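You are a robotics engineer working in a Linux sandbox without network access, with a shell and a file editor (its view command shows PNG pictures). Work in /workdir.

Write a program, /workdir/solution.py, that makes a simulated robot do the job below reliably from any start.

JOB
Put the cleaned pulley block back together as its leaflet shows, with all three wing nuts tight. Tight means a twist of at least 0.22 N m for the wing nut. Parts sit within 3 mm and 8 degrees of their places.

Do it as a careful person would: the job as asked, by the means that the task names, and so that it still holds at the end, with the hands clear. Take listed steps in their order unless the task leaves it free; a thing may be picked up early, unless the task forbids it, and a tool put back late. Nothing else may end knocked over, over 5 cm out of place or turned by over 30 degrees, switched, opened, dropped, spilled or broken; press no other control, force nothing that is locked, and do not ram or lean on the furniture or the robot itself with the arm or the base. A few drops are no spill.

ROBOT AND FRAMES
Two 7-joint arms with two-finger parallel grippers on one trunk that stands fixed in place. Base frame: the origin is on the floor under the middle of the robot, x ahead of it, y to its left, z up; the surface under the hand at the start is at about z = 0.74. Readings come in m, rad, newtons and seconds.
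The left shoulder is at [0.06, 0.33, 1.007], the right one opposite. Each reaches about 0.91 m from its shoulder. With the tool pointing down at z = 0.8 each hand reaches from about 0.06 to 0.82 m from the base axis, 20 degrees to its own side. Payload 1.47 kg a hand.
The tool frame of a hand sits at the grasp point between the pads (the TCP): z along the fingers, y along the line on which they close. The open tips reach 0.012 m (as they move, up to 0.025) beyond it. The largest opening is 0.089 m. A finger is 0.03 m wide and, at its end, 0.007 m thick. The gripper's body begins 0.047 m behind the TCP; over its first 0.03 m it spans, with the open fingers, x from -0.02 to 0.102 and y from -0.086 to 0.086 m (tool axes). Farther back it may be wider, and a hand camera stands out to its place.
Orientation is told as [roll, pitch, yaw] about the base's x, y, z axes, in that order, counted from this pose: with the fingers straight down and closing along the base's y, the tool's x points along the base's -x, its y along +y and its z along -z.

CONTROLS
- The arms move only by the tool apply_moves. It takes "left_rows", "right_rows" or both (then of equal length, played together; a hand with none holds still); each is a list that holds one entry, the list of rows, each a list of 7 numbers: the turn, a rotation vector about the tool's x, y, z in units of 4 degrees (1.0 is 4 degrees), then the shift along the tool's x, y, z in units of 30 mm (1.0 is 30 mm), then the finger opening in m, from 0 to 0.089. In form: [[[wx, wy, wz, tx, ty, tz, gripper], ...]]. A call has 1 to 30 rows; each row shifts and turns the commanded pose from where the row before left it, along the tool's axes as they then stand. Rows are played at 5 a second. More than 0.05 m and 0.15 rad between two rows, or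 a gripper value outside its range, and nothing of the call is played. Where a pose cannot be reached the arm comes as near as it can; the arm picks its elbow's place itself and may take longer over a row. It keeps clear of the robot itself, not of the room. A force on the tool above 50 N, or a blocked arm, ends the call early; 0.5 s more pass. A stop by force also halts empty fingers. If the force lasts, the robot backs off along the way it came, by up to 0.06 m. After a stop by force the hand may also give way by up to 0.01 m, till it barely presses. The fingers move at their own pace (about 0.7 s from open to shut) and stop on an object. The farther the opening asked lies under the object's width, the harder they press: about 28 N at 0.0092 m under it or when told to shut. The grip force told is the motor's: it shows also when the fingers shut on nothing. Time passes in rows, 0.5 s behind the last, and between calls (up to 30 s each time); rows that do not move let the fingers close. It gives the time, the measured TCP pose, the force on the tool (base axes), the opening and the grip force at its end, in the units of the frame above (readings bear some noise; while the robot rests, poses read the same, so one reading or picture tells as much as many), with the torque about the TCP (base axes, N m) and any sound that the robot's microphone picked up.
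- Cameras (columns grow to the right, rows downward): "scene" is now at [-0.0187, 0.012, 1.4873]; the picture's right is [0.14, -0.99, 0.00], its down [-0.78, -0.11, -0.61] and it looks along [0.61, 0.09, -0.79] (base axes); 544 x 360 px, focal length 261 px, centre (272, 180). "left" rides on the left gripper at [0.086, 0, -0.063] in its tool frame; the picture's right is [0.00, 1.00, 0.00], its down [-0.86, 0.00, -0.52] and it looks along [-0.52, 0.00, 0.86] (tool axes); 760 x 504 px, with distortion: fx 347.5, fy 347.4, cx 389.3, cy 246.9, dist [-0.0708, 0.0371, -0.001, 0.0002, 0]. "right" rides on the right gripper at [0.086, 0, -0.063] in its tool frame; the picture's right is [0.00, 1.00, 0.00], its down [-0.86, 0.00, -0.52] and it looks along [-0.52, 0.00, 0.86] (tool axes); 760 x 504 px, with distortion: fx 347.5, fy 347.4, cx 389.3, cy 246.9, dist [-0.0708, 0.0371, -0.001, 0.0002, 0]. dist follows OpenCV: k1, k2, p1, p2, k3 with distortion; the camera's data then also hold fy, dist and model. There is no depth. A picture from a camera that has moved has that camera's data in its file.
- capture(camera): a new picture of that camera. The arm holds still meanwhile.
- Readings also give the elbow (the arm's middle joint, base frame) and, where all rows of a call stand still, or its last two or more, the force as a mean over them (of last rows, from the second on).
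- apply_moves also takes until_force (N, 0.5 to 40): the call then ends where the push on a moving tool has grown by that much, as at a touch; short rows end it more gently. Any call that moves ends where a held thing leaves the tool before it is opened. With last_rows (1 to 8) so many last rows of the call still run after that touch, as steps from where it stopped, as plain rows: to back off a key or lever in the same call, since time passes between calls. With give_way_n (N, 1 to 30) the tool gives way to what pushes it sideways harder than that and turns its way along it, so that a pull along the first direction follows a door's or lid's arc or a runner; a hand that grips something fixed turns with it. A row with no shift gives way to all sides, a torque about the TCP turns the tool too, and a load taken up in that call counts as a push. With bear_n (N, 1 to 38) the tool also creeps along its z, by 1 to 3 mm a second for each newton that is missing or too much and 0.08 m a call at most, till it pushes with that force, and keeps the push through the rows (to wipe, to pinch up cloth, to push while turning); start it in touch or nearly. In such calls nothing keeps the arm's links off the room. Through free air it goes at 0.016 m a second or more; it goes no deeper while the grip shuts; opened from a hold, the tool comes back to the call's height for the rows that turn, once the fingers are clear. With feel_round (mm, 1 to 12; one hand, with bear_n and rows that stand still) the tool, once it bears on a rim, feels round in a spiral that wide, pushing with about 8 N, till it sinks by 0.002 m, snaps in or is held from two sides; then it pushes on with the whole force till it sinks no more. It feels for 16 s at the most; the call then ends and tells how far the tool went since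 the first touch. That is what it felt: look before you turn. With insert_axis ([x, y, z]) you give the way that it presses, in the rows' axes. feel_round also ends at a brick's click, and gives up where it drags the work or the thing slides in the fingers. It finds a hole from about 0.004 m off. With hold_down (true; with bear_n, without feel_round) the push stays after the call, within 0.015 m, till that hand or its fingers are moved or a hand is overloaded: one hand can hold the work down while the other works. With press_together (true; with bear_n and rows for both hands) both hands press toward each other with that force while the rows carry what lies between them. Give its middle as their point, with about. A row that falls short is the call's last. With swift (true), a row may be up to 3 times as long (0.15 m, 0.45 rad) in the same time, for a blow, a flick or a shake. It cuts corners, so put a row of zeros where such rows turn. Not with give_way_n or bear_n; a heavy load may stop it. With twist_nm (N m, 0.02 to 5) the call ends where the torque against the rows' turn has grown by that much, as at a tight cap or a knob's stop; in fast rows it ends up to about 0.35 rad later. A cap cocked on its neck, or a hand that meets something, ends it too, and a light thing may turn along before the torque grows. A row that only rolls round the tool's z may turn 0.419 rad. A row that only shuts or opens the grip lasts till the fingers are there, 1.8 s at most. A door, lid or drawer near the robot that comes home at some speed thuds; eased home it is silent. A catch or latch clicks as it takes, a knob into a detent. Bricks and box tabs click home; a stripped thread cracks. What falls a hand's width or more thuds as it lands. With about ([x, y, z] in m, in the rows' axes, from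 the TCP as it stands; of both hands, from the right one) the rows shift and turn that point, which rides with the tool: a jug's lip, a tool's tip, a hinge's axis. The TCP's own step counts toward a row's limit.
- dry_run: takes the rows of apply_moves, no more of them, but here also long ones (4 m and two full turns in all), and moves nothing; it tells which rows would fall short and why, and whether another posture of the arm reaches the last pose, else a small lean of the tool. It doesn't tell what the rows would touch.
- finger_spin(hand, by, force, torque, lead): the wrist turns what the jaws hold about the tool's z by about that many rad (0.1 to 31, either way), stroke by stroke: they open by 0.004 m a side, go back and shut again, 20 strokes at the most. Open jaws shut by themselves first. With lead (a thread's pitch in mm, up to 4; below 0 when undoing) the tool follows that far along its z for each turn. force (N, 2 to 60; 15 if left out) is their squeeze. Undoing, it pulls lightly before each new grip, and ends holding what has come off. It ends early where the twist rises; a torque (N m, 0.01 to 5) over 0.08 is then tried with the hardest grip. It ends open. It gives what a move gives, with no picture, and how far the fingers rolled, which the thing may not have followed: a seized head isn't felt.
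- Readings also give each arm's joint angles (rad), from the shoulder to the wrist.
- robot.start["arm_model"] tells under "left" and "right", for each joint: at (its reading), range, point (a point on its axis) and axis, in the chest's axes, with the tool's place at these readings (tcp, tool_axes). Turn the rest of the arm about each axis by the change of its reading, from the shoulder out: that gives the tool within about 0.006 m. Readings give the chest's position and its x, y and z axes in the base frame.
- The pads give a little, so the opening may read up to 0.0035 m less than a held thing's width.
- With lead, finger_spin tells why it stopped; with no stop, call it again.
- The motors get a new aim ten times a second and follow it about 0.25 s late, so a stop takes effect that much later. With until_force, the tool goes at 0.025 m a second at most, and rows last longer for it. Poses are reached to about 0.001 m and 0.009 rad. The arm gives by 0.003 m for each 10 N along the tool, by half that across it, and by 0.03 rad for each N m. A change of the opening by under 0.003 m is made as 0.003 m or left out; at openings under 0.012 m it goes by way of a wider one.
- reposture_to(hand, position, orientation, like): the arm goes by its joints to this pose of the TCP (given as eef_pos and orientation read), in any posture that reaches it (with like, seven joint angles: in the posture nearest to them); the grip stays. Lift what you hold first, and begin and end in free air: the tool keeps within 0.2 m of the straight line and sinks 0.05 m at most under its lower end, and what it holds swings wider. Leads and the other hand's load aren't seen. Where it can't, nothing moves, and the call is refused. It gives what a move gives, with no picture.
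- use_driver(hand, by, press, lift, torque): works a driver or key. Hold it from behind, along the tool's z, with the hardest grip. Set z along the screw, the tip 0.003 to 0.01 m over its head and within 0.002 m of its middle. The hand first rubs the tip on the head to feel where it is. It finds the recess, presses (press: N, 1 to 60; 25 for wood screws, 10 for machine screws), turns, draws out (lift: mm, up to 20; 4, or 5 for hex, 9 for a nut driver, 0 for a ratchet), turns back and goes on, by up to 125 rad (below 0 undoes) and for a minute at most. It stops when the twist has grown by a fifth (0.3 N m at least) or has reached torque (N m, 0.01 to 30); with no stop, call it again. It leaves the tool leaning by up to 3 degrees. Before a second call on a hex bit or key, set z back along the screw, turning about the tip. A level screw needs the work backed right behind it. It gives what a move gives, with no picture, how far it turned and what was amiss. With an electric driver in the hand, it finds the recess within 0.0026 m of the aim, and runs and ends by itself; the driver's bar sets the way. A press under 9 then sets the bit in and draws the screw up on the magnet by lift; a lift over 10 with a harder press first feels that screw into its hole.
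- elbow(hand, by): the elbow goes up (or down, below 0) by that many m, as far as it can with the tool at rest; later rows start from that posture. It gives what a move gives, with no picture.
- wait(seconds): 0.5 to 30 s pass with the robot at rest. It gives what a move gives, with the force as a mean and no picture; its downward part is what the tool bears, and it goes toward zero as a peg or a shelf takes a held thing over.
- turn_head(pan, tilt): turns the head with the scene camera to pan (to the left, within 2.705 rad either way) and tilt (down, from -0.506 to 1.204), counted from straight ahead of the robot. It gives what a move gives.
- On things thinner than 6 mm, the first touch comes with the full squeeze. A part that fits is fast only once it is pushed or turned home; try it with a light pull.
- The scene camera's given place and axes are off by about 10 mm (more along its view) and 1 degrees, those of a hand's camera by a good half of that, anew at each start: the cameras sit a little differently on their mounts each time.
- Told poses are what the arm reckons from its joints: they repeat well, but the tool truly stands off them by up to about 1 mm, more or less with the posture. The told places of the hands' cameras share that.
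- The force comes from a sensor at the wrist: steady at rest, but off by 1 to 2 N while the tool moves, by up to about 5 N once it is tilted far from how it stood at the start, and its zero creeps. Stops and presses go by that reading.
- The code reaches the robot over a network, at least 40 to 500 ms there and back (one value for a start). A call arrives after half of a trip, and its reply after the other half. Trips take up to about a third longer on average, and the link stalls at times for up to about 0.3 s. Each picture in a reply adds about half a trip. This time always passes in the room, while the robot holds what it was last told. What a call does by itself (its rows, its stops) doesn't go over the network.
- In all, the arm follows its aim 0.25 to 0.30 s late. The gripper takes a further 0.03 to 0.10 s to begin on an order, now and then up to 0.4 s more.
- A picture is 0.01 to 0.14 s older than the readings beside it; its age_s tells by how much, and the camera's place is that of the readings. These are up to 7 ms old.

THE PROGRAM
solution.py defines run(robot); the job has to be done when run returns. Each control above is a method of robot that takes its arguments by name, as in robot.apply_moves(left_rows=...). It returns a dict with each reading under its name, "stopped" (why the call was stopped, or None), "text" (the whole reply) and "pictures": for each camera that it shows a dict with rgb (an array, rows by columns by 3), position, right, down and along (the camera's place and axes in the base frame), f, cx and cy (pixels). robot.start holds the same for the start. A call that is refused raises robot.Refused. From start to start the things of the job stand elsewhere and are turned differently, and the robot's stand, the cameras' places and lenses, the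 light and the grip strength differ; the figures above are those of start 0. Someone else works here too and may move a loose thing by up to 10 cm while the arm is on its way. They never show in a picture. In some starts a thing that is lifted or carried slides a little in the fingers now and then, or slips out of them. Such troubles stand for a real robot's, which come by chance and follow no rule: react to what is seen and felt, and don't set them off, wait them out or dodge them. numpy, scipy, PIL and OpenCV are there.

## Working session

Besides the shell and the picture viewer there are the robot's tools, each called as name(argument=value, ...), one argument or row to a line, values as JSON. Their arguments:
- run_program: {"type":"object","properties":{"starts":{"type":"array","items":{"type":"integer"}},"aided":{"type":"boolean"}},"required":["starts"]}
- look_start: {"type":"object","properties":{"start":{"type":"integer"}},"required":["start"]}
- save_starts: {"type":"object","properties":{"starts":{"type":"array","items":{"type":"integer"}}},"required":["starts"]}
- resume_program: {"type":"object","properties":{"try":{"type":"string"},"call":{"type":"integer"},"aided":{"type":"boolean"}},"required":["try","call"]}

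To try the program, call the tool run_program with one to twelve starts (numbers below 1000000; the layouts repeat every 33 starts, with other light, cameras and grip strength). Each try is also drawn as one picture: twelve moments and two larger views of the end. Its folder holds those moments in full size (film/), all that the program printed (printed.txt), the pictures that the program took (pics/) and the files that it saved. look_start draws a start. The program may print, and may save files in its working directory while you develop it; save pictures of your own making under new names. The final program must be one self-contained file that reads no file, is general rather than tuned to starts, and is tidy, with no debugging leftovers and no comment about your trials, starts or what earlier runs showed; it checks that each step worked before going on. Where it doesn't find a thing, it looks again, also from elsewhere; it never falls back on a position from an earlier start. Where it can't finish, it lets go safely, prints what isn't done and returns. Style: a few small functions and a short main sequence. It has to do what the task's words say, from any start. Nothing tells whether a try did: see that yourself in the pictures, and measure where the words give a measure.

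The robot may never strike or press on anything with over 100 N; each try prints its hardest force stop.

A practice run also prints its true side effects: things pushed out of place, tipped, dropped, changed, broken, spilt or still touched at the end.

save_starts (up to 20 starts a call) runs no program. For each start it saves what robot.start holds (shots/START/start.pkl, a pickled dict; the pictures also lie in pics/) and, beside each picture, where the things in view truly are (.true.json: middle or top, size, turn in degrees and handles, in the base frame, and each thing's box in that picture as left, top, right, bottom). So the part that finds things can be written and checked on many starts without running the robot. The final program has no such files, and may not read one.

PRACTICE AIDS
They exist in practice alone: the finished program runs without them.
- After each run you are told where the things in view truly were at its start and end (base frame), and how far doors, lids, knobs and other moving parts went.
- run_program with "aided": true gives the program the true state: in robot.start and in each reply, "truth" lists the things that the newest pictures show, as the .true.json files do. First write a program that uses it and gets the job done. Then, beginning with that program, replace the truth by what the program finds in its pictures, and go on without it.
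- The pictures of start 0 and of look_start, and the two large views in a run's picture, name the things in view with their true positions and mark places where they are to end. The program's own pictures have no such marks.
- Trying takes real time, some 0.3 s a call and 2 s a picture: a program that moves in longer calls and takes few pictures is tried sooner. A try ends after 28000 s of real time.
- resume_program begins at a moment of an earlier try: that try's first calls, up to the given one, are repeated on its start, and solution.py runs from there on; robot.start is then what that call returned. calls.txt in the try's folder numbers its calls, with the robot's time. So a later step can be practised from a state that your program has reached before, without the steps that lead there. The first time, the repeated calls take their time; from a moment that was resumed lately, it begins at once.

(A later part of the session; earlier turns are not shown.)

View /workdir/v/a.png

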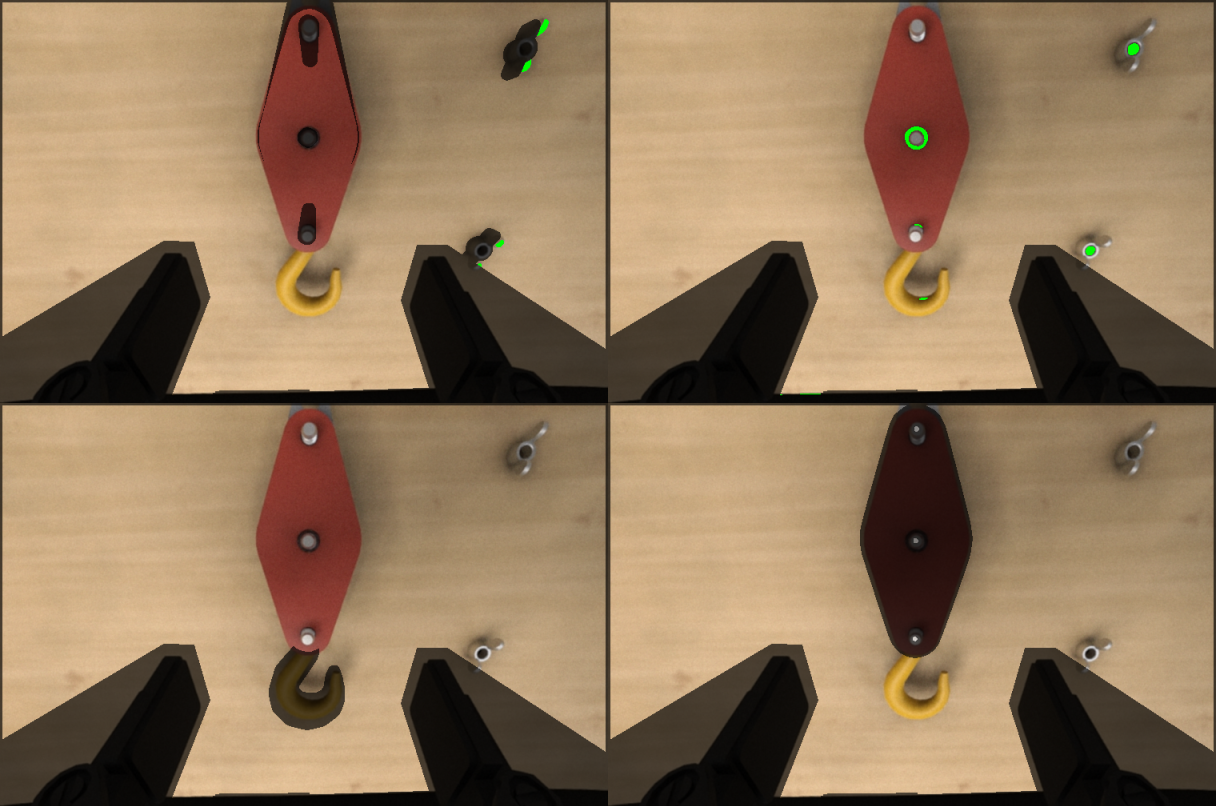

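run_program(
  starts=[101,102,106,109,115],
)

```text
start 101: the program ran to its end; ended at 3947 s after 1606 calls; force stops 0; side effects: none; picture: runs/026_start101/film.png
truly, at the start (base frame, m): red pinned cheek plate middle [0.488, 0.161, 0.77], turned -120.0 degrees; grooved sheave middle [0.486, 0.343, 0.748], turned -115.0 degrees; brass bush middle [0.604, 0.143, 0.749], turned -7.0 degrees; tall black spacer middle [0.589, 0.031, 0.749], turned 167.0 degrees; short silver collar middle [0.441, -0.127, 0.746], turned 70.0 degrees; grooved sheave middle [0.576, 0.487, 0.748], turned 54.0 degrees; brass bush middle [0.652, 0.263, 0.749], turned 133.0 degrees; tall black spacer middle [0.694, 0.268, 0.749], turned 84.0 degrees; short silver collar middle [0.741, 0.269, 0.746], turned -2.0 degrees; yellow hook middle [0.682, 0.438, 0.748], turned 102.0 degrees; grey middle plate middle [0.68, -0.182, 0.756], turned -85.0 degrees; red cover plate middle [0.769, -0.161, 0.756], turned -85.0 degrees; wide washer middle [0.734, 0.163, 0.756], turned -116.0 degrees; wide washer middle [0.71, 0.114, 0.756], turned -116.0 degrees; wide washer middle [0.685, 0.065, 0.756], turned -116.0 degrees; wing nut middle [0.645, -0.055, 0.749], turned 156.0 degrees
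truly, at the end (base frame, m): red pinned cheek plate middle [0.486, 0.025, 0.77], turned 85.0 degrees; grooved sheave middle [0.486, 0.025, 0.753], turned 151.0 degrees; brass bush middle [0.486, 0.025, 0.754], turned 139.0 degrees; tall black spacer middle [0.482, -0.029, 0.754], turned -137.0 degrees; short silver collar middle [0.491, 0.08, 0.751], turned 147.0 degrees; grooved sheave middle [0.576, 0.487, 0.748], turned 54.0 degrees; brass bush middle [0.652, 0.263, 0.749], turned 133.0 degrees; tall black spacer middle [0.694, 0.268, 0.749], turned 84.0 degrees; yellow hook middle [0.391, 0.089, 0.759], turned -40.0 degrees; grey middle plate middle [0.68, -0.182, 0.756], turned -85.0 degrees; red cover plate middle [0.769, -0.161, 0.756], turned -85.0 degrees; wide washer middle [0.734, 0.163, 0.756], turned -116.0 degrees; wide washer middle [0.71, 0.114, 0.756], turned -116.0 degrees; wide washer middle [0.685, 0.065, 0.756], turned -116.0 degrees; wing nut middle [0.645, -0.055, 0.749], turned 156.0 degrees; wing nut middle [0.411, -0.026, 0.749], turned 65.0 degrees
FAILED no hook is to be seen 6

start 102: the program ran to its end; ended at 4024 s after 1719 calls; force stops 0; side effects: none; picture: runs/026_start102/film.png
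truly, at the start (base frame, m): red pinned cheek plate middle [0.528, 0.038, 0.77], turned 134.0 degrees; grooved sheave middle [0.679, 0.265, 0.748], turned -115.0 degrees; brass bush middle [0.513, 0.311, 0.749], turned -78.0 degrees; tall black spacer middle [0.708, 0.184, 0.749], turned 66.0 degrees; short silver collar middle [0.563, -0.084, 0.746], turned -28.0 degrees; grooved sheave middle [0.413, 0.17, 0.748], turned -180.0 degrees; brass bush middle [0.638, 0.09, 0.749], turned 99.0 degrees; tall black spacer middle [0.601, 0.165, 0.749], turned -13.0 degrees; short silver collar middle [0.627, 0.05, 0.746], turned 50.0 degrees; yellow hook middle [0.68, 0.409, 0.748], turned 44.0 degrees; grey middle plate middle [0.624, -0.285, 0.756], turned -95.0 degrees; red cover plate middle [0.715, -0.281, 0.756], turned -95.0 degrees; wide washer middle [0.7, 0.117, 0.756], turned -78.0 degrees; wide washer middle [0.711, 0.063, 0.756], turned -78.0 degrees; wide washer middle [0.723, 0.009, 0.756], turned -78.0 degrees; wing nut middle [0.426, -0.045, 0.749], turned 140.0 degrees
truly, at the end (base frame, m): red pinned cheek plate middle [0.438, 0.033, 0.77], turned -179.0 degrees; grooved sheave middle [0.679, 0.265, 0.748], turned -115.0 degrees; brass bush middle [0.513, 0.311, 0.749], turned -78.0 degrees; tall black spacer middle [0.44, -0.009, 0.748], turned -179.0 degrees; yellow hook middle [0.526, 0.035, 0.764], turned -176.0 degrees; grey middle plate middle [0.407, 0.032, 0.765], turned -179.0 degrees; red cover plate middle [0.715, -0.281, 0.756], turned -95.0 degrees; wing nut middle [0.426, -0.045, 0.749], turned 140.0 degrees; rusty size seventeen socket middle [0.515, -0.42, 0.754], turned -90.0 degrees; rusty size twenty-four socket middle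 [0.515, -0.485, 0.758], turned -90.0 degrees; rusty size fourteen socket middle [0.515, -0.55, 0.753], turned -90.0 degrees; rusty size nineteen socket middle [0.58, -0.42, 0.755], turned -90.0 degrees; rusty size twelve socket middle [0.58, -0.485, 0.752], turned -90.0 degrees; rusty size twenty-two socket middle [0.58, -0.55, 0.756], turned -90.0 degrees; red banana plug middle [0.352, 0.658, 0.747], turned 176.0 degrees; red banana plug middle [0.385, 0.666, 0.747], turned 176.0 degrees
FAILED no spacer is to be seen 9

start 106: the program ran to its end; ended at 1543 s after 693 calls; force stops 0; side effects: none; picture: runs/026_start106/film.png
truly, at the start (base frame, m): red pinned cheek plate middle [0.584, 0.023, 0.77], turned -93.0 degrees; grooved sheave middle [0.451, 0.014, 0.748], turned 52.0 degrees; brass bush middle [0.525, 0.152, 0.749], turned -93.0 degrees; tall black spacer middle [0.571, 0.346, 0.749], turned 176.0 degrees; short silver collar middle [0.372, -0.191, 0.746], turned 16.0 degrees; grooved sheave middle [0.5, -0.122, 0.748], turned -77.0 degrees; brass bush middle [0.587, -0.115, 0.749], turned -1.0 degrees; tall black spacer middle [0.655, 0.274, 0.749], turned 158.0 degrees; short silver collar middle [0.448, -0.207, 0.746], turned -39.0 degrees; yellow hook middle [0.556, 0.237, 0.748], turned -77.0 degrees; grey middle plate middle [0.731, -0.231, 0.756], turned -89.0 degrees; red cover plate middle [0.821, -0.216, 0.756], turned -89.0 degrees; wide washer middle [0.699, 0.09, 0.756], turned -99.0 degrees; wide washer middle [0.69, 0.036, 0.756], turned -99.0 degrees; wide washer middle [0.682, -0.019, 0.756], turned -99.0 degrees; wing nut middle [0.7, 0.15, 0.749], turned -92.0 degrees
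truly, at the end (base frame, m): red pinned cheek plate middle [0.354, -0.005, 0.77], turned -93.0 degrees; grooved sheave middle [0.353, -0.004, 0.753], turned 3.0 degrees; tall black spacer middle [0.351, -0.059, 0.754], turned 82.0 degrees; grooved sheave middle [0.354, -0.004, 0.775], turned 72.0 degrees; tall black spacer middle [0.351, -0.059, 0.776], turned -49.0 degrees; short silver collar middle [0.357, 0.05, 0.751], turned 37.0 degrees; yellow hook middle [0.359, 0.084, 0.764], turned -93.0 degrees; grey middle plate middle [0.352, -0.036, 0.765], turned -93.0 degrees; red cover plate middle [0.354, -0.004, 0.788], turned -93.0 degrees; wing nut middle [0.354, -0.004, 0.808], turned -139.0 degrees; rusty size seventeen socket middle [0.515, -0.42, 0.754], turned -90.0 degrees; rusty size twenty-four socket middle [0.515, -0.485, 0.758], turned -90.0 degrees; rusty size fourteen socket middle [0.515, -0.55, 0.753], turned -90.0 degrees; rusty size nineteen socket middle [0.58, -0.42, 0.755], turned -90.0 degrees; rusty size twelve socket middle [0.58, -0.485, 0.752], turned -90.0 degrees; rusty size twenty-two socket middle [0.58, -0.55, 0.756], turned -90.0 degrees
done

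start 109: the program ran to its end; ended at 599 s after 283 calls; force stops 0; side effects: none; picture: runs/026_start109/film.png
truly, at the start (base frame, m): red pinned cheek plate middle [0.533, -0.142, 0.77], turned -106.0 degrees; grooved sheave middle [0.399, 0.139, 0.748], turned 170.0 degrees; brass bush middle [0.555, -0.017, 0.749], turned 27.0 degrees; tall black spacer middle [0.526, 0.151, 0.749], turned 14.0 degrees; short silver collar middle [0.634, -0.116, 0.746], turned -165.0 degrees; grooved sheave middle [0.533, 0.287, 0.748], turned -177.0 degrees; brass bush middle [0.738, 0.138, 0.749], turned 71.0 degrees; tall black spacer middle [0.59, 0.136, 0.749], turned -10.0 degrees; short silver collar middle [0.423, -0.242, 0.746], turned -90.0 degrees; yellow hook middle [0.681, 0.192, 0.748], turned 98.0 degrees; grey middle plate middle [0.669, -0.283, 0.756], turned -116.0 degrees; red cover plate middle [0.755, -0.311, 0.756], turned -116.0 degrees; wide washer middle [0.674, 0.075, 0.756], turned -96.0 degrees; wide washer middle [0.669, 0.02, 0.756], turned -96.0 degrees; wide washer middle [0.664, -0.034, 0.756], turned -96.0 degrees; wing nut middle [0.436, -0.064, 0.749], turned -68.0 degrees
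truly, at the end (base frame, m): red pinned cheek plate middle [0.368, -0.009, 0.77], turned 158.0 degrees; grooved sheave middle [0.368, -0.009, 0.753], turned 177.0 degrees; brass bush middle [0.368, -0.009, 0.754], turned -28.0 degrees; tall black spacer middle [0.419, -0.029, 0.754], turned -6.0 degrees; short silver collar middle [0.318, 0.012, 0.751], turned 158.0 degrees; grooved sheave middle [0.533, 0.287, 0.748], turned -177.0 degrees; brass bush middle [0.738, 0.138, 0.749], turned 71.0 degrees; tall black spacer middle [0.59, 0.136, 0.749], turned -10.0 degrees; short silver collar middle [0.423, -0.242, 0.746], turned -90.0 degrees; yellow hook middle [0.287, 0.025, 0.764], turned -21.0 degrees; grey middle plate middle [0.439, -0.057, 0.75], turned 22.0 degrees; red cover plate middle [0.755, -0.311, 0.756], turned -116.0 degrees; wing nut middle [0.449, -0.08, 0.752], turned -45.0 degrees; wing nut middle [0.514, 0.029, 0.749], turned -142.0 degrees; wing nut middle [0.373, -0.103, 0.749], turned 80.0 degrees; rusty size seventeen socket middle [0.515, -0.47, 0.754], turned -90.0 degrees
FAILED the fingers have met something over the middle plate 7

start 115: the program ran to its end; ended at 1261 s after 573 calls; force stops 0; side effects: none; picture: runs/026_start115/film.png
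truly, at the start (base frame, m): red pinned cheek plate middle [0.534, 0.011, 0.77], turned -95.0 degrees; grooved sheave middle [0.378, 0.255, 0.748], turned -157.0 degrees; brass bush middle [0.7, 0.403, 0.749], turned -38.0 degrees; tall black spacer middle [0.59, 0.268, 0.749], turned -166.0 degrees; short silver collar middle [0.461, -0.011, 0.746], turned 44.0 degrees; grooved sheave middle [0.366, 0.069, 0.748], turned 32.0 degrees; brass bush middle [0.683, 0.31, 0.749], turned 97.0 degrees; tall black spacer middle [0.632, 0.105, 0.749], turned 125.0 degrees; short silver collar middle [0.521, -0.134, 0.746], turned 75.0 degrees; yellow hook middle [0.506, 0.453, 0.748], turned 5.0 degrees; grey middle plate middle [0.609, -0.189, 0.756], turned -65.0 degrees; red cover plate middle [0.685, -0.139, 0.756], turned -65.0 degrees; wide washer middle [0.727, 0.173, 0.756], turned -94.0 degrees; wide washer middle [0.723, 0.118, 0.756], turned -94.0 degrees; wide washer middle [0.72, 0.063, 0.756], turned -94.0 degrees; wing nut middle [0.484, -0.143, 0.749], turned -87.0 degrees
truly, at the end (base frame, m): red pinned cheek plate middle [0.542, 0.012, 0.77], turned -92.0 degrees; grooved sheave middle [0.542, 0.011, 0.776], turned 126.0 degrees; brass bush middle [0.542, 0.011, 0.776], turned -130.0 degrees; tall black spacer middle [0.54, -0.043, 0.776], turned 132.0 degrees; short silver collar middle [0.544, 0.066, 0.751], turned 87.0 degrees; grooved sheave middle [0.542, 0.011, 0.753], turned -14.0 degrees; short silver collar middle [0.544, 0.067, 0.78], turned -127.0 degrees; yellow hook middle [0.546, 0.1, 0.763], turned -92.0 degrees; grey middle plate middle [0.541, -0.02, 0.765], turned -92.0 degrees; red cover plate middle [0.671, -0.034, 0.742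], turned -25.0 degrees; wide washer middle [0.727, 0.173, 0.756], turned -94.0 degrees; wide washer middle [0.723, 0.118, 0.756], turned -94.0 degrees; wide washer middle [0.72, 0.063, 0.756], turned -94.0 degrees; wing nut middle [0.484, -0.143, 0.749], turned -87.0 degrees; wing nut middle [0.702, -0.011, 0.749], turned 139.0 degrees; wing nut middle [0.404, -0.023, 0.749], turned -75.0 degrees
FAILED the fingers have met something over the cover plate 12
```

```bash
cd /workdir; for s in 101 102 106 109 115; do echo "=== $s"; ./lg 026_start$s | grep -e INJ -e TROU -e STATE -e drag -e 'put down' -e 'felt' -e 'rummage.*(' | grep -v 'STATE dropped' | cut -c1-150 | sed -e 's/np.int64//' | head -48; done
```

```text
=== 101
[31] put down cheek plate True [479.84  19.37 739.9  -89.76]
[71] STATE block t 153.8
[81] INJECTED collar [ 469.03   27.21  838.19 -103.59   -0.52]
[81] TROUBLE injected
[112] STATE collar t 238.3
[123] INJECTED spacer [534.44   0.42 838.28 120.61  -0.11]
[123] TROUBLE injected
[135] put down spacer True [410.93 133.84 740.92 142.37]
[152] STATE spacer t 329.6
[160] INJECTED bush [541.32  84.02 837.28 128.51   0.17]
[160] TROUBLE injected
[176] put down bush True [449.91 159.81 741.29 153.88]
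[190] felt round [ 3.21 -1.19  1.6  -0.22 -0.11] [-0.2  1.3 -0.6]
[194] STATE bush t 435.1
[213] STATE sheave t 477.0
[224] INJECTED hook [510.08 122.59 839.22 106.68  -0.11]
[224] TROUBLE injected
[241] felt round [ 2.4   2.52 -4.7  -0.16 -0.11] [ 0.5 -1.6  2.9]
[242] TROUBLE the hook has not gone down its pin
[244] put down hook True [399.55  90.51 748.5  148.89]
[267] rummage hook [399.55  90.51 740.  ] ((1436), array([390.,  96., 750.]))
[269] rummage hook [390.  96. 750.] ((1416), array([392.,  96., 750.]))
[271] rummage hook [392.  96. 750.] ((1428), array([392.,  96., 750.]))
[274] drag 300.0 [ 0.37  0.25 22.97 -0.32  0.  ] [-0.2  0.2  0.8]
[275] dragged None [ 38.37 -65.25  22.77  -0.32   0.  ] [ 0.  -0.3  0.4]
[311] rummage hook [430.37  30.75 740.  ] ((984), array([392.,  96., 750.]))
[313] rummage hook [392.  96. 750.] ((1432), array([392.,  96., 750.]))
[315] rummage hook [392.  96. 750.] ((1400), array([392.,  94., 750.]))
[318] drag 300.0 [-0.03 -0.34 22.85  0.14  0.  ] [-0.1  0.1  0.8]
[319] dragged None [ 37.67 -65.54  22.85   0.14   0.  ] [0.  0.6 0.4]
[358] rummage hook [429.67  28.46 740.  ] ((968), array([392.,  96., 750.]))
[360] rummage hook [392.  96. 750.] ((1408), array([392.,  94., 750.]))
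[362] rummage hook [392.  94. 750.] ((1424), array([394.,  94., 750.]))
[365] drag 285.0 [ 0.03 -0.49 22.77  0.07  0.  ] [0.2 0.4 0.8]
[366] dragged None [ 18.93 -73.19  23.17   0.01   0.  ] [0.4 0.5 0.3]
[396] rummage hook [412.93  20.81 740.  ] ((1104), array([394.,  96., 750.]))
[398] rummage hook [394.  96. 750.] ((1428), array([394.,  94., 750.]))
[400] rummage hook [394.  94. 750.] ((1412), array([394.,  94., 750.]))
[403] drag 285.0 [ 0.09 -0.05 22.82  0.24  0.  ] [-0.1  0.7  1.4]
[404] dragged None [ 19.09 -72.35  22.72   0.24   0.  ] [0.5 0.7 0. ]
[434] rummage hook [413.09  21.65 740.  ] ((1148), array([394.,  94., 750.]))
[436] rummage hook [394.  94. 750.] ((1400), array([394.,  92., 750.]))
[438] rummage hook [394.  92. 750.] ((1424), array([392.,  94., 750.]))
[441] drag 285.0 [ 0.7  -0.5  22.8   0.13  0.  ] [ 0.3 -0.3  0.3]
[442] dragged None [ 19.6  -72.9   22.5    0.13   0.  ] [0.  0.8 0.4]
[472] rummage hook [411.6  21.1 740. ] ((1176), array([394.,  94., 750.]))
[474] rummage hook [394.  94. 750.] ((1412), array([394.,  92., 750.]))
[476] rummage hook [394.  92. 750.] ((1416), array([394.,  92., 750.]))
=== 102
[31] put down cheek plate True [439.96  30.48 739.9   -0.08]
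[68] STATE block t 150.2
[80] INJECTED collar [505.99  32.68 839.78 172.46   0.29]
[80] TROUBLE injected
[90] put down collar True [509.92 112.16 739.7  -95.14]
[102] put down collar True [499.89 119.64 744.99 152.51]
[116] felt round [-4.2   2.28 -0.1  -0.1   0.23] [-0.2  0.1  0.2]
[120] STATE collar t 280.4
[128] INJECTED spacer [405.78  46.34 837.89 179.22  -0.11]
[128] TROUBLE injected
[147] STATE spacer t 332.8
[155] INJECTED bush [630.09  88.49 801.27 151.2   -0.23]
[155] TROUBLE injected
[170] STATE bush t 376.0
[186] STATE sheave t 411.0
[205] STATE hook t 455.2
[216] INJECTED middle plate [ 518.52 -104.11  823.37 -140.72    0.11]
[216] TROUBLE injected
[238] STATE middle plate t 525.4
[249] felt round [-0.74  0.16  0.7  -0.3   0.  ] [ 0.5 -0.3  0.9]
[253] STATE collar t 553.7
[264] INJECTED spacer [382.21  29.82 841.11 181.12  -0.11]
[264] TROUBLE injected
[293] rummage spacer [382.34  29.83 740.  ] ((248), array([440.,  -8., 750.]))
[295] rummage spacer [440.  -8. 750.] ((268), array([444.,  -4., 750.]))
[297] rummage spacer [444.  -4. 750.] ((284), array([444.,  -6., 750.]))
[299] drag 315.0 [ 0.31 -0.25 25.18  0.09 -0.11] [-0.3 -0.8  1.2]
[300] dragged None [ 53.01 -53.25  25.98   0.09  -0.11] [ 0.  -0.9  0. ]
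[331] rummage spacer [497.01 -59.25 740.  ] ((920), array([446.,  -4., 750.]))
[333] rummage spacer [446.  -4. 750.] ((316), array([446.,  -6., 750.]))
[335] rummage spacer [446.  -6. 750.] ((324), array([446.,  -4., 750.]))
[337] drag 315.0 [ 0.18  0.59 25.59  0.13  0.  ] [-0.3 -0.7  1.5]
[338] dragged None [ 53.28 -53.31  25.39   0.01   0.  ] [-0.3 -0.4 -0.3]
[364] rummage spacer [499.28 -57.31 740.  ] ((1000), array([446.,  -2., 750.]))
[369] rummage spacer [446.  -2. 750.] ((304), array([446.,  -6., 750.]))
[371] rummage spacer [446.  -6. 750.] ((312), array([446.,  -4., 750.]))
[373] drag 315.0 [ 0.32  0.22 25.69  0.01  0.  ] [-0.1  0.1  1.3]
[374] dragged None [ 53.82 -53.18  25.49   0.01   0.  ] [ 0.1 -0.3  0.4]
[399] rummage spacer [499.82 -57.18 740.  ] ((940), array([446.,  -4., 750.]))
[401] rummage spacer [446.  -4. 750.] ((292), array([446.,  -6., 750.]))
[403] rummage spacer [446.  -6. 750.] ((304), array([446.,  -4., 750.]))
[405] drag 315.0 [ 0.3  -0.23 25.26  0.13  0.4 ] [ 0.  -0.5  1. ]
[406] dragged None [ 52.9  -53.13  25.46   0.13   0.4 ] [-0.3 -0.2 -0.2]
[432] rummage spacer [498.9  -57.13 740.  ] ((1016), array([472.,  28., 750.]))
[437] rummage spacer [472.  28. 750.] ((324), array([472.,  30., 750.]))
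[439] rummage spacer [472.  30. 750.] ((340), array([474.,  28., 750.]))
[441] drag 285.0 [ 0.08  0.77 45.26  0.18  0.11] [-0.1 -0.7  2. ]
[442] dragged None [ 18.98 -72.33  44.36   0.18   0.11] [-0.1 -0.3  0.4]
=== 106
[31] put down cheek plate True [359.64  -1.22 740.    89.91]
[67] STATE block t 147.8
[78] INJECTED collar [ 361.93   -3.93  839.14 -103.02   -0.52]
[78] TROUBLE injected
[97] STATE collar t 213.7
[113] STATE spacer t 251.5
[121] INJECTED bush [392.33  27.46 838.74 105.31   0.  ]
[121] TROUBLE injected
[140] STATE bush t 302.6
[156] STATE sheave t 336.2
[169] felt round [-1.35  2.49 -1.7   0.17 -0.4 ] [ 0.2 -3.1  2. ]
[175] STATE hook t 388.7
[191] STATE middle plate t 425.1
[199] INJECTED collar [ 369.33  -22.68  838.84 -112.93   -0.11]
[199] TROUBLE injected
[219] felt round [ 1.33 -3.72 -1.1   0.09  0.4 ] [1.8 3.5 2.1]
[224] STATE collar t 505.6
[235] INJECTED spacer [389.82 -18.   838.77  98.49   0.  ]
[235] TROUBLE injected
[256] put down spacer True [470.5    7.67 740.45 141.8 ]
[272] STATE spacer t 614.7
[283] INJECTED bush [362.68  -8.98 838.22 -95.23  -0.11]
[283] TROUBLE injected
[298] put down bush True [529.63 -10.95 744.49  35.28]
[314] STATE bush t 705.3
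[322] INJECTED sheave [361.35  -9.68 835.22 -95.11   0.11]
[322] TROUBLE injected
[343] felt round [-0.21 -1.39 11.2   0.1  -0.4 ] [0.2 0.4 0.2]
[351] STATE sheave t 784.1
[370] felt round [-0.52 -0.21  0.9  -0.4  -0.11] [ 0.  -0.2 -0.6]
[374] STATE cover plate t 835.5
[387] STATE washer t 861.5
[403] STATE washer t 895.2
[411] INJECTED washer [403.86 -36.28 833.99  97.17   0.11]
[411] TROUBLE injected
[438] STATE washer t 967.5
[442] drag 180.0 [ 0.16  0.8  10.06  0.21 -0.08] [0.5 0.  0.6]
[443] dragged None [-75.24   0.3   11.06  -0.21  -0.02] [ 0.5  0.2 -0.1]
[454] drag 180.0 [ 0.06 -0.13  9.89  0.21 -0.31] [0.1 0.4 0.8]
[455] dragged None [-74.24  -0.03  10.39  -0.32  -0.19] [0.5 0.1 0. ]
[466] drag 180.0 [ 0.48  0.26 10.04 -0.02 -0.25] [-0.7 -0.2  1.8]
[467] dragged None [-74.12   0.86  10.34  -0.02  -0.13] [ 0.5  0.2 -0.1]
[478] drag 180.0 [ 0.58  0.5   9.59 -0.09 -0.02] [0.6 0.  0.6]
[479] dragged None [-73.72  -0.4   10.79  -0.09   0.1 ] [0.7 0.2 0. ]
[490] drag 180.0 [ 0.47 -0.22  9.58 -0.26 -0.19] [0.9 0.5 0.7]
[491] dragged None [-74.23  -0.22  10.78  -0.26  -0.19] [0.9 0.2 0. ]
[502] drag 180.0 [ 0.42  0.64  9.84 -0.02 -0.19] [0.6 0.3 0.3]
[503] dragged None [-74.28   0.04  10.34   0.02  -0.02] [ 0.7  0.5 -0.2]
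=== 109
[33] put down cheek plate True [360.28  10.63 740.    -0.32]
[76] STATE block t 156.9
[93] STATE collar t 196.7
[105] INJECTED spacer [492.54 110.64 799.95 169.31   0.11]
[105] TROUBLE injected
[124] STATE spacer t 259.2
[141] STATE bush t 299.6
[167] STATE sheave t 360.3
[177] INJECTED hook [353.65  39.14 839.03  13.18   0.  ]
[177] TROUBLE injected
[203] STATE hook t 430.3
[215] INJECTED middle plate [375.74   4.2  831.12  -1.38  -0.11]
[215] TROUBLE injected
[240] TROUBLE the middle plate has been moved
[251] TROUBLE the fingers have met something over the middle plate
[257] TROUBLE the fingers have met something over the middle plate
[263] TROUBLE the fingers have met something over the middle plate
[269] TROUBLE the fingers have met something over the middle plate
[275] TROUBLE the fingers have met something over the middle plate
[281] TROUBLE the fingers have met something over the middle plate
=== 115
[31] put down cheek plate True [540.15  19.95 739.7   89.94]
[70] STATE block t 142.8
[85] STATE collar t 173.6
[104] STATE spacer t 212.7
[112] INJECTED bush [552.64  39.21 838.93  97.23   0.  ]
[112] TROUBLE injected
[128] put down bush True [470.46 121.66 741.41 153.08]
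[144] STATE bush t 299.9
[158] felt round [ 0.48 -4.98 -0.4   0.05  0.29] [ 2.8 -0.2  2.1]
[166] STATE sheave t 360.1
[183] STATE hook t 391.7
[194] INJECTED middle plate [ 567.71  -70.93  830.96 -261.11    0.11]
[194] TROUBLE injected
[215] STATE middle plate t 465.1
[223] INJECTED collar [541.61  40.52 838.58 -99.92  -0.  ]
[223] TROUBLE injected
[251] STATE collar t 540.6
[263] INJECTED spacer [539.9  -43.26 838.05  86.92  -0.06]
[263] TROUBLE injected
[282] rummage spacer [539.86 -43.94 740.  ] ((424), array([530., -18., 750.]))
[284] rummage spacer [530. -18. 750.] ((404), array([530., -20., 750.]))
[286] rummage spacer [530. -20. 750.] ((400), array([530., -20., 750.]))
[288] drag 180.0 [ 0.7   0.57 42.07  0.22  0.17] [0.  0.3 0.4]
[289] dragged None [-75.7    0.27  41.87   0.22   0.17] [0.  0.  0.2]
[323] rummage spacer [454.3  -19.73 740.  ] ((276), array([534., -20., 750.]))
[325] rummage spacer [534. -20. 750.] ((424), array([520., -22., 750.]))
[327] rummage spacer [520. -22. 750.] ((400), array([522., -22., 750.]))
[329] drag 165.0 [ 0.26  0.47 42.14 -0.2   0.  ] [-0.1 -0.3  1.6]
[330] dragged None [-72.94  19.37  41.54  -0.08   0.  ] [-0.1  0.1  0.4]
[344] TROUBLE the right arm has not got where it was sent
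[359] put down spacer True [ 381.13 -109.26  740.25   33.28]
[373] felt round [ 0.72  0.04 -0.8   0.2   0.  ] [-0.1 -0.1  0.6]
[377] STATE spacer t 795.1
[393] STATE bush t 829.7
[410] STATE sheave t 869.6
[421] INJECTED cover plate [ 623.42  -71.62  830.19 -176.18    0.17]
[421] TROUBLE injected
[433] TROUBLE the jaws have not closed on the cover plate
[446] TROUBLE the jaws have not closed on the cover plate
[456] drag 119.99999999999999 [ 0.23 -0.43  4.69 -0.    0.11] [ 0.1 -0.2  1.2]
[457] dragged None [-37.37  65.17   4.79  -0.     0.11] [ 0.2 -0.1  0.8]
[477] TROUBLE the fingers have met something over the cover plate
[482] drag 119.99999999999999 [-0.42 -0.01  4.37 -0.    0.  ] [ 0.  -0.1  1.3]
[483] dragged None [-37.72  65.49   4.37  -0.     0.  ] [0.3 0.2 0.4]
[499] TROUBLE the fingers have met something over the cover plate
[504] drag 119.99999999999999 [ 1.25 -0.14  4.43 -0.17 -0.23] [-0.3  0.   1.3]
[505] dragged None [-36.95  64.66   4.23  -0.11  -0.23] [0.  0.1 0.8]
[521] TROUBLE the fingers have met something over the cover plate
```

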